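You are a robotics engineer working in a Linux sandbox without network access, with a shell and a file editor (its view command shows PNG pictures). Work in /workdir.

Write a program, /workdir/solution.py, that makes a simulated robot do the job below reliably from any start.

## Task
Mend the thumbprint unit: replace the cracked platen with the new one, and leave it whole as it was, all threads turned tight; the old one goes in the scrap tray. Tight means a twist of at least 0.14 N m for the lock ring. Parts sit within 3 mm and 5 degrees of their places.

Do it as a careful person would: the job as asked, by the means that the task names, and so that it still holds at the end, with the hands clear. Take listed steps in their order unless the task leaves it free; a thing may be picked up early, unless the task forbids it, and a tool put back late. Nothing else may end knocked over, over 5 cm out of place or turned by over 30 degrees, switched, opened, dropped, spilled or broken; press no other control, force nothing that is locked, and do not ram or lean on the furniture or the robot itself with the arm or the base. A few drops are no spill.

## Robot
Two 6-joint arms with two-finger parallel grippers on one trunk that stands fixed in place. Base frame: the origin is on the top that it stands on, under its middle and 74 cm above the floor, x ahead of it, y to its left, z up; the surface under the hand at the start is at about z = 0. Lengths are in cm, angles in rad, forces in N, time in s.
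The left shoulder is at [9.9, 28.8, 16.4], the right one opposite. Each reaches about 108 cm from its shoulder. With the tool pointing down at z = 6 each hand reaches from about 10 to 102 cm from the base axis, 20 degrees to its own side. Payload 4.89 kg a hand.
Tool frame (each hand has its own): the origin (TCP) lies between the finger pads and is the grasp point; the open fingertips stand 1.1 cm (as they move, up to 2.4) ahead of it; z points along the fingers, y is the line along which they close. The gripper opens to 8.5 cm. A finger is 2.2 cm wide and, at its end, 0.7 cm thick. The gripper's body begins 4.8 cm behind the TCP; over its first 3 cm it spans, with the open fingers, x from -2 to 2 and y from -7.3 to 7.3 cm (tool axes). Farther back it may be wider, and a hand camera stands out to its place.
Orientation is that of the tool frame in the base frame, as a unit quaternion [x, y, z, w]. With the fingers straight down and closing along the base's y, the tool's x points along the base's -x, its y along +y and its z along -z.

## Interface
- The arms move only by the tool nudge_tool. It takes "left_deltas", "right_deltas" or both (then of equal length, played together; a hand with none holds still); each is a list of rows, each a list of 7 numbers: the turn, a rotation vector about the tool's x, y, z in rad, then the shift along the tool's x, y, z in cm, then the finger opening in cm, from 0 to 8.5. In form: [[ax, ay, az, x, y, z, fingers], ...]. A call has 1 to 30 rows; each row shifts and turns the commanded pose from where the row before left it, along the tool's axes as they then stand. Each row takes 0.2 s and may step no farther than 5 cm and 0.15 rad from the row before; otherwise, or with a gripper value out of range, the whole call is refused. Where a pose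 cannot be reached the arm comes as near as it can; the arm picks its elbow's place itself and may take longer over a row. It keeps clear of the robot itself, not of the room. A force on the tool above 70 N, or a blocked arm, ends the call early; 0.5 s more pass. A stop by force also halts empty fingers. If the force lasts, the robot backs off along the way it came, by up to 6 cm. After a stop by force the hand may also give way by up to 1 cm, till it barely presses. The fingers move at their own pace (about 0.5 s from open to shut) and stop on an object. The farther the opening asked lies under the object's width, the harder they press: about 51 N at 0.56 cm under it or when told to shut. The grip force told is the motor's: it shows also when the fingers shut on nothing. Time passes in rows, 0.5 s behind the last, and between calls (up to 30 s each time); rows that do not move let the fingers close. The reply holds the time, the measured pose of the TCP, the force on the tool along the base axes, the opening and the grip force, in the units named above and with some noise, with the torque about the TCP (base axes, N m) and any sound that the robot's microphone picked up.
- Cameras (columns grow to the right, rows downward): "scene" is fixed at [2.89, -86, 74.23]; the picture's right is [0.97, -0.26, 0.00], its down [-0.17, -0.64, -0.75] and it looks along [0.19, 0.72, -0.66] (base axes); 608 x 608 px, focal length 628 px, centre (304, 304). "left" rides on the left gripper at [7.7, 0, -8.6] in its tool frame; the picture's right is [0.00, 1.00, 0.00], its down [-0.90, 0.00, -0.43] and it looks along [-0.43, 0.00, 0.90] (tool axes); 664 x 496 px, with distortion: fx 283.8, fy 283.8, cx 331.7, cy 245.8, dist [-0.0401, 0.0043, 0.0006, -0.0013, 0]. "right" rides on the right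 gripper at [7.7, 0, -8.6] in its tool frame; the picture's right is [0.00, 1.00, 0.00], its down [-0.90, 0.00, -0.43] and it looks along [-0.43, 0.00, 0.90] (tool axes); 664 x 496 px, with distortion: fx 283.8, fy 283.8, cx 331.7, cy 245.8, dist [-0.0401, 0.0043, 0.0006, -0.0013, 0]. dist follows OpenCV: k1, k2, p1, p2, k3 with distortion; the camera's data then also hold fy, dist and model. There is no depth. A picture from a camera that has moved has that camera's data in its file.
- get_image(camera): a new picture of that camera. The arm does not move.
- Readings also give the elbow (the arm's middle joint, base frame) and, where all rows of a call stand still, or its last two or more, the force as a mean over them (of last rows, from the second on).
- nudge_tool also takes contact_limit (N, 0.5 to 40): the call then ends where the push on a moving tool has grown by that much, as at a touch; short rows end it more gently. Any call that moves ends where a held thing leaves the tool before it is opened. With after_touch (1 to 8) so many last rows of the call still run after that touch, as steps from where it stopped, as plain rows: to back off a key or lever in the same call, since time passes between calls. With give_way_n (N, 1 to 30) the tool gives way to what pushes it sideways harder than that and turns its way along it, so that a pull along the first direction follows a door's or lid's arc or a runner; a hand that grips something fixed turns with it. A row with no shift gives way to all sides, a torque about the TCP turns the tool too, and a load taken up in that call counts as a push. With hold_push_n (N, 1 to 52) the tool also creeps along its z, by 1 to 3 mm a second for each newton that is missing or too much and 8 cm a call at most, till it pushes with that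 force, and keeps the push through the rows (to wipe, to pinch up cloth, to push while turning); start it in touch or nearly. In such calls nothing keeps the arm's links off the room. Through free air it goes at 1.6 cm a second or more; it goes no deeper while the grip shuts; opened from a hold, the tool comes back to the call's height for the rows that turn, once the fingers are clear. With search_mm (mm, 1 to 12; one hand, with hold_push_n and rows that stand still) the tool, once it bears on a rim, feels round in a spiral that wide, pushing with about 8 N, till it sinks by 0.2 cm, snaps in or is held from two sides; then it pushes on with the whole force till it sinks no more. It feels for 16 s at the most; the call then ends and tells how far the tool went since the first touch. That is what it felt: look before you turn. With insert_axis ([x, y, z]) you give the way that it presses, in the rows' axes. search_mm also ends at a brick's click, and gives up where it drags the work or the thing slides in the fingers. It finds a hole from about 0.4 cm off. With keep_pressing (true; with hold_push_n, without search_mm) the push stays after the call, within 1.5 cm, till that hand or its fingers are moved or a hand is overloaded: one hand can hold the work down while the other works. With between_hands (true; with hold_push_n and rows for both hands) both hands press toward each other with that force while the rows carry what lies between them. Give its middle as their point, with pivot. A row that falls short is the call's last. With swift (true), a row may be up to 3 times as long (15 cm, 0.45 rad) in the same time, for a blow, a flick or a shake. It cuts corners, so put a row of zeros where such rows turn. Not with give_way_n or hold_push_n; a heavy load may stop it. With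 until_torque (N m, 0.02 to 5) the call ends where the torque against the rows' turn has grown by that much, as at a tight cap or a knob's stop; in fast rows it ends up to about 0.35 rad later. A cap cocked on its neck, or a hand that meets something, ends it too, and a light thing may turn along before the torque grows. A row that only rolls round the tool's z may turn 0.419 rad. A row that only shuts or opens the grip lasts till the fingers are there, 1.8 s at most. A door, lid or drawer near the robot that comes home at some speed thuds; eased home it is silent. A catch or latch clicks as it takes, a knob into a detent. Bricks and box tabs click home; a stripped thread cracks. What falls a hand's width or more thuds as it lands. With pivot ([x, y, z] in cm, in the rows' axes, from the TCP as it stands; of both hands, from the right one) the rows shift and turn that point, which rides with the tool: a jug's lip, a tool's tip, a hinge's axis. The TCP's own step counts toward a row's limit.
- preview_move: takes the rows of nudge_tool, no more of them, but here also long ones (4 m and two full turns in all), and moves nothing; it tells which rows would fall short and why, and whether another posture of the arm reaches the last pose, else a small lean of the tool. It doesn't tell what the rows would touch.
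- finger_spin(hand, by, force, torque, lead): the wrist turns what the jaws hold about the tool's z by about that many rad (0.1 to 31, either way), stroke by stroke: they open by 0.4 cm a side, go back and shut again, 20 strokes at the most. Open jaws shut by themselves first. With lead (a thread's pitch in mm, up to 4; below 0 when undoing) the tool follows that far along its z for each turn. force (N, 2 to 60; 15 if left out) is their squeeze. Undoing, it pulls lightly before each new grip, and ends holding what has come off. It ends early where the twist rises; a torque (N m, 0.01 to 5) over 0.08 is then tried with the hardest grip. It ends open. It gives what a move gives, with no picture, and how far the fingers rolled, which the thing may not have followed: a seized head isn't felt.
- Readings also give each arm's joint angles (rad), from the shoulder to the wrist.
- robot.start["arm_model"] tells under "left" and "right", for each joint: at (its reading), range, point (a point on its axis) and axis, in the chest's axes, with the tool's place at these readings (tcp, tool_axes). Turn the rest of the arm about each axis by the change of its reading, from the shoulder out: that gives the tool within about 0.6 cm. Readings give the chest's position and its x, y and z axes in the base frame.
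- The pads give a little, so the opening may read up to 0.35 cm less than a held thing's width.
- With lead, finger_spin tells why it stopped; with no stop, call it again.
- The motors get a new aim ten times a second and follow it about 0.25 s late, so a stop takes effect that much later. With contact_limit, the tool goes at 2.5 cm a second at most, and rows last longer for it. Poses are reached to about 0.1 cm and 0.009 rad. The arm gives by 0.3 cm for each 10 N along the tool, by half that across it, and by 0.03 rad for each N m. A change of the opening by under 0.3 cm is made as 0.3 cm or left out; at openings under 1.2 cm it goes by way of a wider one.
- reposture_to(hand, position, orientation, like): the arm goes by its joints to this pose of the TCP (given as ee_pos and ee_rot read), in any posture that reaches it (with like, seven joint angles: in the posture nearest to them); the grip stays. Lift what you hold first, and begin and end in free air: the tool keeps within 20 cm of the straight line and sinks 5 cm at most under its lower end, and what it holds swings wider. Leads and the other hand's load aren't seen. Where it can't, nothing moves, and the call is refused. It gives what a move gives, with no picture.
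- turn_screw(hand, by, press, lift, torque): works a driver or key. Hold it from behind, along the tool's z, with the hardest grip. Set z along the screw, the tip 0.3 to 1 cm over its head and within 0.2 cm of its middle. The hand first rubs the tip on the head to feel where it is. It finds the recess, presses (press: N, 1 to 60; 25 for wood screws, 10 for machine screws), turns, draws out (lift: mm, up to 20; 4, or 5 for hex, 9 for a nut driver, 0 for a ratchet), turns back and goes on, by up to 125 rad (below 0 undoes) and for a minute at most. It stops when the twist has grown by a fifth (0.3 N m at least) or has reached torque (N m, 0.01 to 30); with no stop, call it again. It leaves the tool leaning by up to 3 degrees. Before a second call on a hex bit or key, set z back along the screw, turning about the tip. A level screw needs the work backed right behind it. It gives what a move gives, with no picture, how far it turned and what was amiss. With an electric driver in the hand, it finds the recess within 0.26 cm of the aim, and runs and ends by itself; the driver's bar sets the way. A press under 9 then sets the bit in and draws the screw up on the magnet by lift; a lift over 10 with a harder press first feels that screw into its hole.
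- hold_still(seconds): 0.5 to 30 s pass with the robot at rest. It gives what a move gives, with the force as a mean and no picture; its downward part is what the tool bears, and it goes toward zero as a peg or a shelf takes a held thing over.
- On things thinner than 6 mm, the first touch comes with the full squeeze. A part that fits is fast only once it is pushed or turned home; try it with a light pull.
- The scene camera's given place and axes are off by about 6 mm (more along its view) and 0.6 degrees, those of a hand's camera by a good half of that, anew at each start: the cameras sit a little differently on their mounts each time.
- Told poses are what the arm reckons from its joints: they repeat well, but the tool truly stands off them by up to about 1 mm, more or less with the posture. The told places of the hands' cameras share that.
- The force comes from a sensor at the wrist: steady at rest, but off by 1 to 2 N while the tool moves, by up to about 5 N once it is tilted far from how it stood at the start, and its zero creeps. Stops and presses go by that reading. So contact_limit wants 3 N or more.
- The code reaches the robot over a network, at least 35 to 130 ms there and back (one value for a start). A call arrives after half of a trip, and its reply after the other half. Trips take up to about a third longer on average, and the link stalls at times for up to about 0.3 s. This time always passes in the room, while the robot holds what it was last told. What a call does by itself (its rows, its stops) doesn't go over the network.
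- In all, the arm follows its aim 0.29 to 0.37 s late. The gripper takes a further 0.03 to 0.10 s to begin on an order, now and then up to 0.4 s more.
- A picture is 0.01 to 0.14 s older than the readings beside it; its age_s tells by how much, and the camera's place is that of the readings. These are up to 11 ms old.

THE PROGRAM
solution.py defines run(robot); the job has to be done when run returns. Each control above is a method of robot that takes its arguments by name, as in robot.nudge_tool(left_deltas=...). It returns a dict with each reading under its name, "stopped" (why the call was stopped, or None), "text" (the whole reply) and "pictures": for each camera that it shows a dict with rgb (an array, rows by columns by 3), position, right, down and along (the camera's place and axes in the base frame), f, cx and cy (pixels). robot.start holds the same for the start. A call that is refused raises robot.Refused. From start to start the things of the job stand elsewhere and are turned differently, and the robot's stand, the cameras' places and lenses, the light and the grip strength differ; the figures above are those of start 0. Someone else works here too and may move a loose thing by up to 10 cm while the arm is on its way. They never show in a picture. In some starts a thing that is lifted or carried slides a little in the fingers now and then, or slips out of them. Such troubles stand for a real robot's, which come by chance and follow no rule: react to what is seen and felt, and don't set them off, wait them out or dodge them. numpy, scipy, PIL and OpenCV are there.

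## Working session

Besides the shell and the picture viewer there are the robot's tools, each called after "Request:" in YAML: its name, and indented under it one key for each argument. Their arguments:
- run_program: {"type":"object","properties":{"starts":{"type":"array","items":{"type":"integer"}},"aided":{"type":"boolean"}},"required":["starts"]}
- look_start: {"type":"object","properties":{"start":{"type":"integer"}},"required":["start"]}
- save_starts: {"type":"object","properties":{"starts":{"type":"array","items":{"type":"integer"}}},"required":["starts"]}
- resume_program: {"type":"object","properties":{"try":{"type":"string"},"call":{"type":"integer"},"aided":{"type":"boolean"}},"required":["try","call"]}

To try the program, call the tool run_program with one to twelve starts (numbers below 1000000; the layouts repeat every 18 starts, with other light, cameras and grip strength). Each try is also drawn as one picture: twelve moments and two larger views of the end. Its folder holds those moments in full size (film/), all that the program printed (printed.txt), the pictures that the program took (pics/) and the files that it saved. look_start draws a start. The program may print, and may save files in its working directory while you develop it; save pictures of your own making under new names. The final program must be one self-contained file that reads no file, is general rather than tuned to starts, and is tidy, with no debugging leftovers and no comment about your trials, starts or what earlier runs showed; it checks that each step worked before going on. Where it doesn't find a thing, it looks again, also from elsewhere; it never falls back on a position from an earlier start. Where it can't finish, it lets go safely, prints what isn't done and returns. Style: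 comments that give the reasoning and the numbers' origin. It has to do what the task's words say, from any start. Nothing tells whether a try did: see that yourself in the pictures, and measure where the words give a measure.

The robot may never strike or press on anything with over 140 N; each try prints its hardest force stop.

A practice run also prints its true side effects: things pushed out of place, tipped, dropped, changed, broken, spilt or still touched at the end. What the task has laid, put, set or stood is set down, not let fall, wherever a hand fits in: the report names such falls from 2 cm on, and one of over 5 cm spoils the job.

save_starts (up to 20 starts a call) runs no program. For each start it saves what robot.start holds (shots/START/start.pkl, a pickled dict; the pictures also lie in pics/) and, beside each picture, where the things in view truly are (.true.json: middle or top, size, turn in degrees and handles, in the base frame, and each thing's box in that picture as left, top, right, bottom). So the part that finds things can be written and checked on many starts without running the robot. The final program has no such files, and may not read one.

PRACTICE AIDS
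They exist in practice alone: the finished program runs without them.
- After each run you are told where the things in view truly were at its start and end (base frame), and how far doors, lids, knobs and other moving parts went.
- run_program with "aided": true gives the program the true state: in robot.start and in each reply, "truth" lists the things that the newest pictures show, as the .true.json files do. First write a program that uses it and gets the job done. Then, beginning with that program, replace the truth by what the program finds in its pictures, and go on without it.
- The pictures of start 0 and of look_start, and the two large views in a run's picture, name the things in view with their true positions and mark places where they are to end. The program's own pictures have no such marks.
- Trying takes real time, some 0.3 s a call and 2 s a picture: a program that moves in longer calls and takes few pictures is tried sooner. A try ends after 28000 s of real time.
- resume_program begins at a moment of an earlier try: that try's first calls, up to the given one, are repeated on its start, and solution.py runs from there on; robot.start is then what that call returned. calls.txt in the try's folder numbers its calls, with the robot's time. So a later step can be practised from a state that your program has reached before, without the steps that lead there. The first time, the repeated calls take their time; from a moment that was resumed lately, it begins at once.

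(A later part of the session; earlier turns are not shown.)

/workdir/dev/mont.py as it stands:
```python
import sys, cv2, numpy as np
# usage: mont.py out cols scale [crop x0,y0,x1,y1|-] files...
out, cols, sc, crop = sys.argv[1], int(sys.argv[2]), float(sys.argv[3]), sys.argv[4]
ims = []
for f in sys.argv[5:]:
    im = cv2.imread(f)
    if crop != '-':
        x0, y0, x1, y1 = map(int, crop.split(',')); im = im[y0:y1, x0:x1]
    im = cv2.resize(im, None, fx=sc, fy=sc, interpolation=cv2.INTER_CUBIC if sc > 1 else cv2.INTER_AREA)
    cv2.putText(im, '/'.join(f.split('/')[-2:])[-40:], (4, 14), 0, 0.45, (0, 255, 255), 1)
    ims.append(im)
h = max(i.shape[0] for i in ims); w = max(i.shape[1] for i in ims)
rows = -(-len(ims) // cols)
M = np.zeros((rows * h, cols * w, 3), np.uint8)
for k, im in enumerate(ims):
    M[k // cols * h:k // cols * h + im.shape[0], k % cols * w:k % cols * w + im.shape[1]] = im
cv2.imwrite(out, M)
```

```bash
cd /workdir; d=$(ls -d runs/* | tail -1); cat $d/printed.txt | sed 's/q \[.*\] /| /' | cut -c1-250; python3 dev/mont.py /tmp/b.png 4 1.5 180,130,490,420 $d/my_*.png; tail -2 $d/calls.txt
```

```text
new grip t 324.9 [35.24, -17.42, 3.66] [-0.494, 0.87, -0.001, 0.0] F [-0.3, -0.3, 0.5] M [0.04, -0.06, 0.02] gap 2.75 40.7 | None
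  stopped: stopped in row 17 (right hand): the force on the tool changed by as much as was asked; the commanded pose now lies on the row's line, as far along as the tool got
in t 333.9 [23.63, -4.71, 9.16] [-0.493, 0.87, 0.003, -0.002] F [0.1, -0.5, 0.8] M [0.09, 0.03, 0.02] gap 2.75 40.4 | stopped in row 17 (right hand): the force on the tool changed by as much as was asked; the commanded pose now lies on the row's line
pushed t 335.6 [23.62, -4.69, 9.15] [-0.493, 0.87, 0.001, 0.0] F [-5.9, -7.6, 28.2] M [-0.01, -0.01, -0.01] gap 2.75 40.6 | None
pull t 336.5 [23.62, -4.69, 9.15] [-0.493, 0.87, 0.002, 0.0] F [-5.9, -2.2, 18.4] M [-0.06, 0.08, -0.02] gap 2.75 41.2 | None
pull t 337.4 [23.62, -4.69, 9.15] [-0.493, 0.87, 0.002, 0.0] F [-6.7, -3.3, 17.9] M [0.11, 0.01, 0.01] gap 2.75 40.5 | None
pull t 338.3 [23.62, -4.69, 9.15] [-0.493, 0.87, 0.002, 0.0] F [-5.1, -1.1, 10.8] M [0.04, 0.01, 0.03] gap 2.75 40.5 | None
pull t 339.2 [23.63, -4.69, 9.15] [-0.494, 0.869, 0.003, 0.0] F [-3.5, 0.1, 5.4] M [0.07, 0.06, 0.04] gap 2.75 40.7 | None
pull t 340.1 [23.64, -4.74, 9.18] [-0.493, 0.87, 0.002, -0.001] F [-0.9, 0.1, -0.2] M [0.03, 0.02, 0.03] gap 2.75 41.0 | None
pull t 341.1 [23.63, -4.76, 9.48] [-0.493, 0.87, 0.001, -0.001] F [0.0, 0.2, -0.2] M [0.03, 0.04, 0.03] gap 2.75 41.0 | None
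pull t 342.0 [23.63, -4.76, 9.66] [-0.493, 0.87, 0.001, -0.001] F [-0.2, -0.6, -0.5] M [0.09, -0.04, 0.02] gap 2.75 40.6 | None
  stopped: stopped in row 8 (right hand): the force on the tool changed by as much as was asked; the commanded pose now lies on the row's line, as far along as the tool got
in t 344.2 [23.65, -4.7, 9.15] [-0.493, 0.87, 0.002, -0.001] F [-0.6, -0.8, 0.2] M [0.08, 0.0, 0.02] gap 2.75 40.8 | stopped in row 8 (right hand): the force on the tool changed by as much as was asked; the commanded pose now lies on the row's line, 
   TRUTH [('thumbprint unit', [23.6, -4.7, 3.2], -31.0, 0, [0.0, 6.3]), ('platen', [23.7, -4.7, 7.1], -24.0, 0, [5.5, 8.7])]
seal grip t 353.7 [34.14, -5.21, 2.56] [0.171, 0.985, 0.001, -0.001] F [0.0, -0.5, 0.7] M [0.05, -0.03, 0.02] gap 3.26 40.6 | None
   TRUTH [('platen', [23.7, -4.7, 7.1], -24.0, 0, [5.5, 8.7]), ('platen seal', [23.6, -4.9, 10.0], 44.0, 0, [9.6, 10.4])]
seal t 360.8 [23.71, -4.7, 11.41] [-0.489, 0.872, 0.003, -0.002] F [0.2, -0.6, 0.7] M [0.08, 0.0, 0.03] gap 3.26 41.1 | None
seal t 361.7 [23.72, -4.69, 11.16] [-0.489, 0.872, 0.003, -0.002] F [0.4, -0.7, 0.6] M [0.11, 0.04, 0.02] gap 3.26 40.7 | None
seal t 362.6 [23.7, -4.67, 10.98] [-0.489, 0.872, 0.003, -0.002] F [-0.1, -0.9, 0.8] M [0.13, -0.03, 0.01] gap 3.26 40.8 | None
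seal t 363.5 [23.7, -4.69, 10.78] [-0.489, 0.872, 0.003, -0.002] F [0.1, -0.2, 0.6] M [0.01, 0.01, 0.02] gap 3.26 40.9 | None
seal t 364.4 [23.7, -4.68, 10.65] [-0.489, 0.872, 0.003, -0.001] F [0.3, -0.3, 3.1] M [0.05, 0.01, 0.01] gap 3.26 40.8 | None
seal t 365.3 [23.71, -4.68, 10.65] [-0.489, 0.872, 0.003, 0.0] F [-0.8, -1.7, 9.0] M [0.09, -0.06, 0.0] gap 3.26 40.2 | None
seal t 366.2 [23.72, -4.65, 10.65] [-0.489, 0.872, 0.004, 0.001] F [-2.0, -2.5, 14.3] M [0.1, -0.05, -0.02] gap 3.26 40.7 | None
seal t 367.1 [23.74, -4.65, 10.57] [-0.489, 0.872, 0.006, 0.001] F [-1.5, -1.6, 15.5] M [0.19, 0.03, 0.03] gap 3.26 40.8 | None
seal t 368.1 [23.71, -4.6, 10.43] [-0.49, 0.872, 0.005, 0.001] F [-2.3, -0.8, 18.7] M [0.16, 0.11, 0.04] gap 3.26 41.0 | None
seal t 368.9 [23.72, -4.59, 9.88] [-0.49, 0.872, 0.002, 0.001] F [-0.9, 0.9, 11.2] M [0.13, -0.08, 0.01] gap 3.26 40.3 | None
seal t 369.9 [23.73, -4.58, 9.76] [-0.49, 0.872, 0.002, 0.001] F [-0.8, 0.8, 12.1] M [0.1, -0.07, 0.02] gap 3.26 41.2 | None
seal t 370.8 [23.75, -4.56, 9.6] [-0.49, 0.872, 0.002, 0.001] F [-0.9, 1.1, 12.1] M [0.06, -0.05, 0.01] gap 3.26 40.7 | None
pushed t 372.5 [23.75, -4.55, 9.31] [-0.49, 0.872, 0.0, 0.001] F [-1.7, 1.4, 19.6] M [-0.07, 0.07, 0.0] gap 3.26 40.7 | None
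   TRUTH [('platen', [23.6, -4.8, 7.1], -24.0, 0, [5.5, 8.7]), ('platen seal', [23.7, -4.8, 7.8], 44.0, 6, [7.2, 8.5])]
   TRUTH [('thumbprint unit', [23.6, -4.7, 3.2], -31.0, 0, [0.0, 6.3]), ('platen', [23.6, -4.8, 7.1], -24.0, 0, [5.5, 8.7]), ('platen seal', [23.7, -4.8, 7.8], 44.0, 6, [7.2, 8.4])]
ring grip t 382.5 [15.98, -15.0, 2.96] [-0.489, 0.872, 0.001, 0.002] F [-0.2, -1.2, 1.1] M [0.11, -0.01, 0.01] gap 4.42 40.7 | None
  stopped: stopped in row 10 (right hand): the force on the tool changed by as much as was asked; the commanded pose now lies on the row's line, as far along as the tool got
on t 393.5 [23.7, -4.72, 9.28] [0.764, -0.645, -0.001, -0.002] F [-0.4, -0.5, 0.5] M [0.05, -0.06, 0.0] gap 4.42 39.9 | stopped in row 10 (right hand): the force on the tool changed by as much as was asked; the commanded pose now lies on the row's li
   TRUTH [('lock ring', [23.7, -4.7, 7.7], 6.0, 0, [6.3, 9.2])]
pushed t 394.9 [23.7, -4.72, 9.28] [0.765, -0.644, -0.001, -0.002] F [-0.3, -1.4, 3.1] M [0.08, 0.02, 0.02] gap 4.42 41.0 | None
turned t 397.6 [23.66, -4.77, 9.23] [-0.121, 0.993, 0.002, 0.0] F [-3.1, -0.6, 4.1] M [0.21, 0.09, 0.03] gap 4.42 40.1 | None
   TRUTH [('thumbprint unit', [23.6, -4.7, 3.2], -31.0, 0, [0.0, 6.3]), ('lock ring', [23.7, -4.8, 7.7], -80.0, 1, [6.2, 9.2])]
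grip t 404.8 [23.61, -4.66, 9.24] [0.765, -0.644, -0.002, 0.0] F [-3.0, 1.6, 0.2] M [-0.02, 0.0, -0.02] gap 4.42 40.2 | None
turned t 408.3 [23.62, -4.68, 9.21] [-0.122, 0.993, 0.001, 0.002] F [0.0, -0.3, 0.0] M [0.06, -0.06, -0.03] gap 4.42 40.1 | None
   TRUTH [('thumbprint unit', [23.6, -4.7, 3.2], -31.0, 0, [0.0, 6.3]), ('lock ring', [23.6, -4.7, 7.4], -166.0, 0, [6.0, 8.8])]
grip t 415.9 [23.63, -4.77, 9.19] [0.765, -0.644, 0.0, 0.004] F [-3.7, -2.4, 1.0] M [-0.05, 0.07, 0.0] gap 4.42 40.7 | None
turned t 418.6 [23.59, -4.76, 9.15] [-0.125, 0.992, 0.002, -0.005] F [-3.5, -3.2, 1.2] M [0.17, 0.19, 0.03] gap 4.42 40.2 | None
   TRUTH [('thumbprint unit', [23.6, -4.8, 3.2], -31.0, 0, [0.0, 6.3]), ('lock ring', [23.6, -4.8, 7.4], 108.0, 0, [6.0, 8.8])]
grip t 425.7 [23.58, -4.69, 9.18] [0.767, -0.642, 0.001, 0.001] F [-3.4, 1.2, 0.6] M [0.03, -0.04, -0.01] gap 4.35 40.1 | None
turned t 428.4 [23.63, -4.74, 9.16] [-0.125, 0.992, 0.001, 0.001] F [0.0, -0.3, 0.3] M [0.09, -0.04, 0.03] gap 4.35 40.2 | None
grip t 435.1 [23.59, -4.75, 9.15] [0.766, -0.643, 0.001, 0.002] F [-4.6, -1.9, 1.1] M [0.03, -0.08, 0.0] gap 4.29 39.9 | None
turned t 437.8 [23.6, -4.76, 9.12] [-0.123, 0.992, 0.001, -0.003] F [-1.0, -4.2, 0.8] M [0.04, -0.02, 0.04] gap 4.29 39.8 | None
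grip t 444.8 [23.6, -4.71, 9.15] [0.764, -0.645, 0.0, 0.002] F [-3.2, 1.1, 0.3] M [0.05, -0.07, 0.0] gap 4.29 40.5 | None
turned t 447.5 [23.63, -4.74, 9.12] [-0.122, 0.993, 0.001, -0.002] F [-4.2, -2.0, 1.0] M [0.14, 0.13, 0.04] gap 4.29 40.5 | None
grip t 454.5 [23.59, -4.78, 9.18] [0.767, -0.642, -0.002, 0.002] F [-1.8, -3.2, 1.1] M [-0.03, -0.08, 0.0] gap 4.32 40.8 | None
turned t 457.2 [23.58, -4.78, 9.15] [-0.123, 0.992, 0.001, -0.003] F [-0.9, -4.1, 0.2] M [0.07, 0.05, 0.03] gap 4.32 40.4 | None
grip t 464.4 [23.59, -4.68, 9.12] [0.764, -0.645, -0.004, 0.002] F [-5.3, 2.5, 0.7] M [0.09, 0.16, -0.03] gap 4.35 40.6 | None
turned t 468.1 [23.68, -4.76, 9.1] [-0.12, 0.993, 0.003, 0.001] F [-0.5, -3.6, 0.2] M [0.24, 0.09, 0.04] gap 4.35 40.0 | None
grip t 475.9 [23.6, -4.76, 9.1] [0.767, -0.642, -0.001, 0.0] F [-2.7, 1.2, 0.6] M [-0.03, 0.28, 0.01] gap 4.42 40.2 | None
turned t 478.6 [23.65, -4.8, 9.07] [-0.122, 0.993, 0.002, 0.001] F [-1.6, -4.3, 1.3] M [0.11, -0.08, 0.05] gap 4.42 40.5 | None
grip t 486.2 [23.59, -4.64, 9.1] [0.765, -0.644, -0.002, 0.001] F [-3.4, 0.9, 0.7] M [0.08, 0.0, -0.01] gap 4.42 40.3 | None
turned t 489.1 [23.79, -4.77, 9.04] [-0.12, 0.993, 0.002, -0.001] F [3.6, -3.0, 0.6] M [0.34, -0.04, 0.05] gap 4.42 40.1 | None
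grip t 496.1 [23.58, -4.71, 9.05] [0.765, -0.643, 0.0, 0.002] F [-3.9, -1.6, 1.8] M [-0.18, 0.13, -0.03] gap 4.42 40.7 | None
turned t 498.8 [23.7, -4.8, 9.0] [-0.121, 0.993, 0.002, -0.001] F [0.5, -4.2, 0.4] M [0.22, 0.18, 0.05] gap 4.42 40.6 | None
grip t 505.9 [23.59, -4.74, 8.99] [0.766, -0.643, -0.002, 0.0] F [-4.5, -1.8, 1.4] M [0.05, -0.06, 0.0] gap 4.35 41.0 | None
turned t 508.6 [23.7, -4.8, 8.96] [-0.119, 0.993, 0.002, 0.001] F [-0.2, -3.4, 0.2] M [0.08, -0.03, 0.05] gap 4.35 40.1 | None
grip t 515.2 [23.58, -4.74, 9.0] [0.764, -0.645, 0.001, 0.0] F [-5.5, -2.1, 1.5] M [0.03, -0.12, 0.0] gap 4.32 40.2 | None
turned t 517.9 [23.73, -4.8, 8.98] [-0.122, 0.993, 0.001, -0.001] F [0.5, -1.3, 0.2] M [0.0, -0.01, 0.04] gap 4.29 39.1 | None
grip t 524.7 [23.59, -4.68, 9.02] [0.765, -0.644, 0.0, 0.001] F [-3.2, 1.1, 0.3] M [0.04, -0.03, 0.0] gap 4.29 40.4 | None
  stopped: stopped in row 5 (right hand): the torque grew by the amount asked; the commanded pose is now the measured one
turned t 526.5 [23.68, -4.7, 9.0] [-0.54, 0.842, 0.0, -0.001] F [-0.2, -0.2, 0.6] M [0.07, -0.04, -0.21] gap 4.29 40.5 | stopped in row 5 (right hand): the torque grew by the amount asked; the commanded pose is now the measured one
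   TRUTH [('thumbprint unit', [23.6, -4.9, 3.2], -31.0, 0, [0.0, 6.3]), ('lock ring', [23.6, -4.9, 7.0], -68.0, 0, [5.6, 8.4])]
tight t 528.0 [23.68, -4.7, 9.0] [-0.535, 0.845, 0.0, -0.001] F [0.3, -0.6, 0.5] M [0.04, -0.02, 0.18] gap 4.29 40.0 | None
tight t 529.3 [23.68, -4.7, 9.0] [-0.528, 0.849, 0.0, -0.001] F [0.3, -0.4, 0.3] M [0.01, 0.0, 0.17] gap 4.29 40.3 | None
tight t 530.6 [23.69, -4.7, 9.0] [-0.52, 0.854, 0.0, -0.001] F [0.2, -0.6, 0.5] M [0.04, -0.02, 0.2] gap 4.29 40.2 | None
tight t 531.9 [23.69, -4.7, 9.0] [-0.511, 0.859, 0.0, -0.001] F [0.1, -0.9, 0.4] M [0.07, -0.06, 0.2] gap 4.29 40.0 | None
tight t 533.2 [23.69, -4.7, 8.99] [-0.503, 0.864, 0.0, -0.001] F [0.2, -0.5, 0.4] M [0.02, -0.03, 0.23] gap 4.29 40.0 | None
tight t 534.5 [23.69, -4.7, 8.99] [-0.495, 0.869, 0.0, -0.001] F [0.4, -0.8, 0.6] M [0.04, -0.02, 0.23] gap 4.29 40.5 | None
tight t 535.8 [23.7, -4.71, 8.99] [-0.485, 0.875, 0.0, -0.001] F [0.2, -0.5, 0.3] M [0.02, -0.05, 0.25] gap 4.29 40.0 | None
tight t 537.1 [23.7, -4.71, 8.99] [-0.477, 0.879, 0.001, -0.001] F [0.0, -0.5, 0.6] M [0.0, -0.07, 0.25] gap 4.29 40.0 | None
   TRUTH [('thumbprint unit', [23.6, -4.9, 3.2], -31.0, 0, [0.0, 6.3]), ('lock ring', [23.6, -4.9, 7.0], -77.0, 0, [5.6, 8.4])]
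  stopped: stopped in row 16 (right hand): the force on the tool changed by as much as was asked; the commanded pose now lies on the row's line, as far along as the tool got
guide t 554.5 [23.69, -4.67, 9.77] [-0.492, 0.87, 0.0, -0.001] F [-0.1, -0.7, 1.8] M [-0.03, 0.03, -0.01] gap 5.47 40.8 | stopped in row 16 (right hand): the force on the tool changed by as much as was asked; the commanded pose now lies on the row's 
guide t 555.4 [23.7, -4.66, 9.77] [-0.492, 0.871, 0.0, -0.001] F [-0.1, -0.8, 5.4] M [0.0, 0.13, 0.02] gap 5.47 41.0 | None
guide t 556.3 [23.72, -4.63, 9.76] [-0.492, 0.87, 0.0, -0.001] F [-1.7, -1.6, 12.6] M [-0.33, -0.05, -0.07] gap 5.47 41.0 | None
guide t 557.2 [23.72, -4.6, 9.77] [-0.492, 0.871, 0.0, 0.0] F [-1.5, 1.0, 16.3] M [-0.34, -0.09, 0.01] gap 5.47 40.6 | None
guide t 558.2 [23.73, -4.6, 9.73] [-0.491, 0.871, 0.0, 0.0] F [-2.9, -1.5, 22.3] M [-0.55, -0.33, 0.08] gap 5.47 40.4 | None
guide t 559.1 [23.73, -4.62, 9.67] [-0.491, 0.871, 0.0, 0.0] F [-1.9, -2.1, 23.9] M [-0.21, 0.23, -0.12] gap 5.47 40.4 | None
guide t 560.0 [23.75, -4.58, 9.58] [-0.49, 0.872, 0.0, 0.0] F [-2.4, -2.3, 26.1] M [-0.16, 0.49, -0.25] gap 5.47 40.9 | None
guide t 560.9 [23.69, -4.74, 9.3] [-0.493, 0.87, 0.003, 0.006] F [-3.6, -8.6, 24.3] M [0.26, 0.15, -0.01] gap 5.47 41.4 | None
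guide t 561.8 [23.7, -4.75, 9.27] [-0.493, 0.87, 0.003, 0.006] F [-5.6, -8.9, 30.6] M [0.23, 0.22, 0.01] gap 5.47 40.7 | None
guide t 562.7 [23.7, -4.75, 9.25] [-0.493, 0.87, 0.002, 0.006] F [-7.3, -9.5, 35.9] M [0.05, -0.03, 0.1] gap 5.47 40.7 | None
pushed t 564.4 [23.7, -4.74, 9.26] [-0.493, 0.87, 0.001, 0.004] F [-4.2, -5.8, 20.2] M [0.0, -0.11, 0.03] gap 5.47 41.0 | None
pull t 565.3 [23.7, -4.72, 9.27] [-0.493, 0.87, 0.0, 0.002] F [-4.6, -6.5, 15.0] M [0.09, 0.02, -0.02] gap 5.47 41.5 | None
pull t 566.2 [23.7, -4.72, 9.27] [-0.493, 0.87, 0.0, 0.002] F [-2.8, -3.3, 8.2] M [0.03, -0.05, -0.02] gap 5.47 40.6 | None
pull t 567.1 [23.69, -4.72, 9.37] [-0.493, 0.87, 0.0, 0.002] F [-1.9, -2.5, 5.0] M [0.01, -0.01, -0.02] gap 5.47 41.5 | None
pull t 568.0 [23.68, -4.72, 9.39] [-0.493, 0.87, 0.0, 0.001] F [-1.0, -1.2, 1.1] M [0.01, -0.03, -0.03] gap 5.47 41.1 | None
pull t 568.9 [23.69, -4.68, 9.52] [-0.493, 0.87, 0.0, 0.001] F [0.1, -0.4, 0.3] M [0.07, -0.01, -0.01] gap 5.47 40.4 | None
pull t 569.8 [23.67, -4.7, 9.72] [-0.493, 0.87, 0.0, 0.001] F [0.1, -0.3, 0.0] M [0.05, 0.0, 0.0] gap 5.47 40.9 | None
pull t 570.7 [23.68, -4.7, 9.92] [-0.493, 0.87, 0.0, 0.001] F [-0.1, -0.3, -0.3] M [0.03, -0.03, -0.01] gap 5.47 40.6 | None
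pull t 571.6 [23.68, -4.68, 10.11] [-0.493, 0.87, 0.0, 0.001] F [0.0, -0.4, -0.1] M [0.06, -0.02, -0.01] gap 5.47 40.4 | None
pushed t 573.4 [23.71, -4.71, 9.26] [-0.493, 0.87, 0.001, 0.003] F [-4.0, -5.0, 17.8] M [0.04, -0.02, 0.06] gap 5.47 41.2 | None
   TRUTH [('thumbprint unit', [23.6, -4.9, 3.2], -31.0, 0, [0.0, 6.3]), ('platen', [23.6, -4.8, 7.1], 84.0, 0, [5.5, 8.7]), ('lock ring', [23.6, -4.9, 7.0], -77.0, 0, [5.6, 8.4]), ('finger guide', [23.6, -4.9, 7.1], -31.0, 0, [5.1, 9.0])]
325 576.4 s nudge_tool
326 576.6 s get_image
```

View /tmp/b.png

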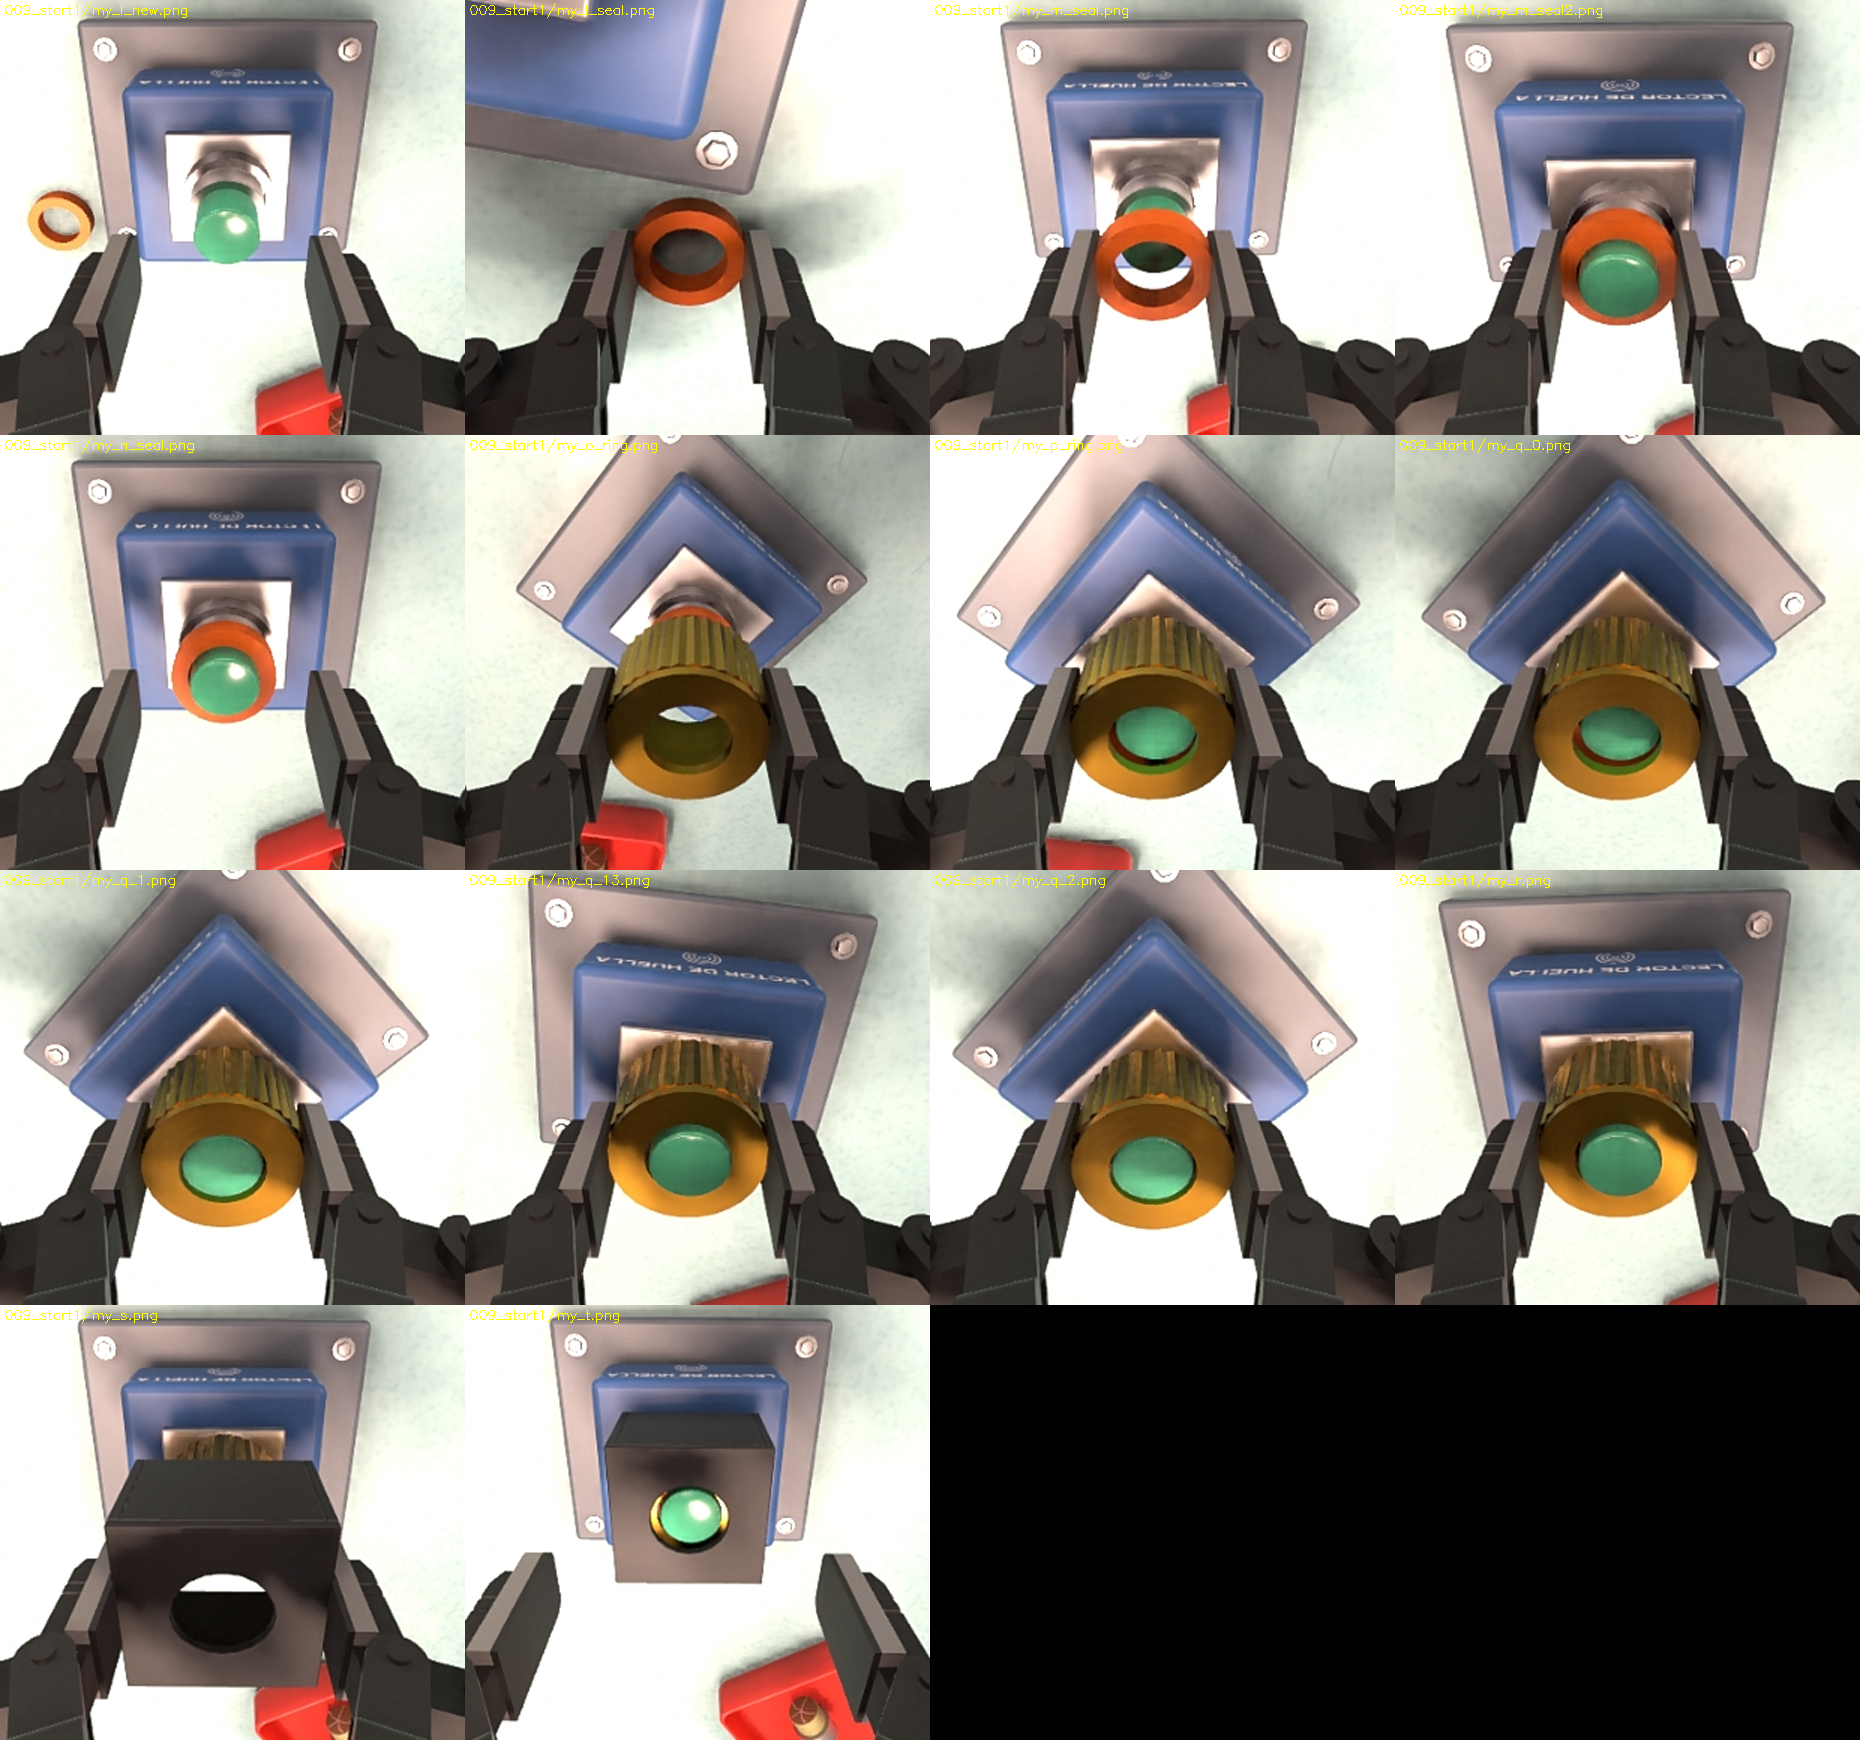

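```bash
cd /workdir; cat > dev/lib2.py <<'EOF'
import numpy as np, cv2, pickle
from scipy.spatial.transform import Rotation as Rot

def down(yaw=0.0, pitch=0.0):
    return Rot.from_euler('z', yaw).as_matrix() @ Rot.from_euler('y', -pitch).as_matrix() @ np.diag([-1., 1, -1])

class Bot:
    def __init__(s, robot):
        s.r = robot; s.last = robot.start
        s.grip = {h: min(8.5, s.last[h + '_finger_gap']) for h in ('left', 'right')}
        s.ang = {h: np.zeros(2) for h in ('left', 'right')}
    def pose(s, h):
        return np.array(s.last[h + '_ee_pos'], float), Rot.from_quat(s.last[h + '_ee_rot']).as_matrix()
    def rows(s, h, p, ang, grip=None, step=4.0, turn=0.14):
        p0, R0 = s.pose(h); p = np.array(p, float); a0 = s.ang[h]; ang = np.array(ang, float)
        g = s.grip[h] if grip is None else grip
        n = max(1, int(np.ceil(max(np.linalg.norm(p - p0) / step, np.linalg.norm(ang - a0) / turn))))
        out = []; Rk = R0
        for k in range(1, n + 1):
            Rn = down(*(a0 + (ang - a0) * k / n))
            out.append([*map(float, Rot.from_matrix(Rk.T @ Rn).as_rotvec()), *map(float, Rk.T @ (p - p0) / n), float(g)])
            Rk = Rn
        return out
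    def play(s, h, rows, **kw):
        for i in range(0, len(rows), 30):
            s.last = s.r.nudge_tool(**{h + '_deltas': rows[i:i + 30]}, **kw)
            s.grip[h] = rows[i:i + 30][-1][6]
            if s.last['stopped']: break
        return s.last
    def go(s, h, p, yaw=None, pitch=0, grip=None, step=4.0, **kw):
        ang = np.array([s.ang[h][0] if yaw is None else yaw, pitch])
        s.play(h, s.rows(h, p, ang, grip, step, 0.13), **kw); s.ang[h] = ang
    def settle(s, h, p, tol=0.03):
        for k in range(5):
            if np.linalg.norm(s.pose(h)[0] - p) < tol: break
            s.go(h, p)
        print('settle', k, np.round(s.pose(h)[0] - p, 2))
    def fingers(s, h, g):
        return s.play(h, [[0, 0, 0, 0, 0, 0, g]])
    def show(s, h, tag=''):
        l = s.last
        print(tag, 't', l['time'], l[h + '_ee_pos'], l[h + '_ee_rot'], 'F', l[h + '_force'], 'M', l[h + '_moment'], 'gap', l[h + '_finger_gap'], l[h + '_finger_force'], (l['stopped'] or '')[:40])
    def snap(s, cam, name):
        got = s.r.get_image(camera=cam)
        pic = dict(got['pictures'][cam])
        pic['truth'] = got.get('truth'); s.seen = got
        pic['reply'] = {k: v for k, v in s.last.items() if k != 'pictures'}; pic['cam'] = cam
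        pickle.dump(pic, open(f'{name}.pkl', 'wb'))
        return pic
    def truth(s, name):
        for t in s.seen.get('truth', []):
            if t['name'] == name: return t
EOF
cat > dev/e7.py <<'EOF'
def run(robot):
    b = Bot(robot)
    for h in ('right', 'left'):
        p = b.pose(h)[0]; b.go(h, [p[0], p[1], 36])
    order = ('left', 'right') if b.pose('left')[0][1] + b.pose('right')[0][1] < 0 else ('right', 'left')
    for h in order:
        b.go(h, [26, 17 if h == 'left' else -15, 34]); b.show(h)
    things = {}
    for h in ('left', 'right', 'scene'):
        b.snap(h, 'survey_' + h)
        for t in b.seen['truth']: things[t['name']] = t
    u = np.array(things['thumbprint unit']['centre']); yaw = things['thumbprint unit']['yaw']
    h, o, s = ('right', 'left', 1) if u[1] < 10 else ('left', 'right', -1)
    b.go(o, [36, 32 * s, 36])
    h0 = np.radians((yaw * s - 15) % 90 + 15) * s
    b.go(h, [u[0], u[1], 30], h0 - 1.57 * s)
    k = 0
    for z, d in ((19, -1), (12, -1), (12, 0), (12, 1), (19, 1), (19, 0)):
        b.go(h, [u[0], u[1], z], h0 + d * s * 1.571); b.play(h, [[0, 0, 0, 0, 0, 0, 8.5]]); b.show(h); b.snap(h, f'cal{k}'); k += 1
        t = b.truth('thumbprint unit'); print(t['centre'], t['yaw'])
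    u = np.array(t['centre'])
    if 'platen' in things:
        p = np.array(things['platen']['centre'])
        b.go(h, [p[0] + 2, p[1] + 2 * s, 20], 0.3 * s); b.show(h); b.snap(h, 'plat'); print(things['platen']['centre'], b.truth('platen'))
EOF
cat dev/lib2.py dev/e7.py > solution.py
```

```text
(no output)
```

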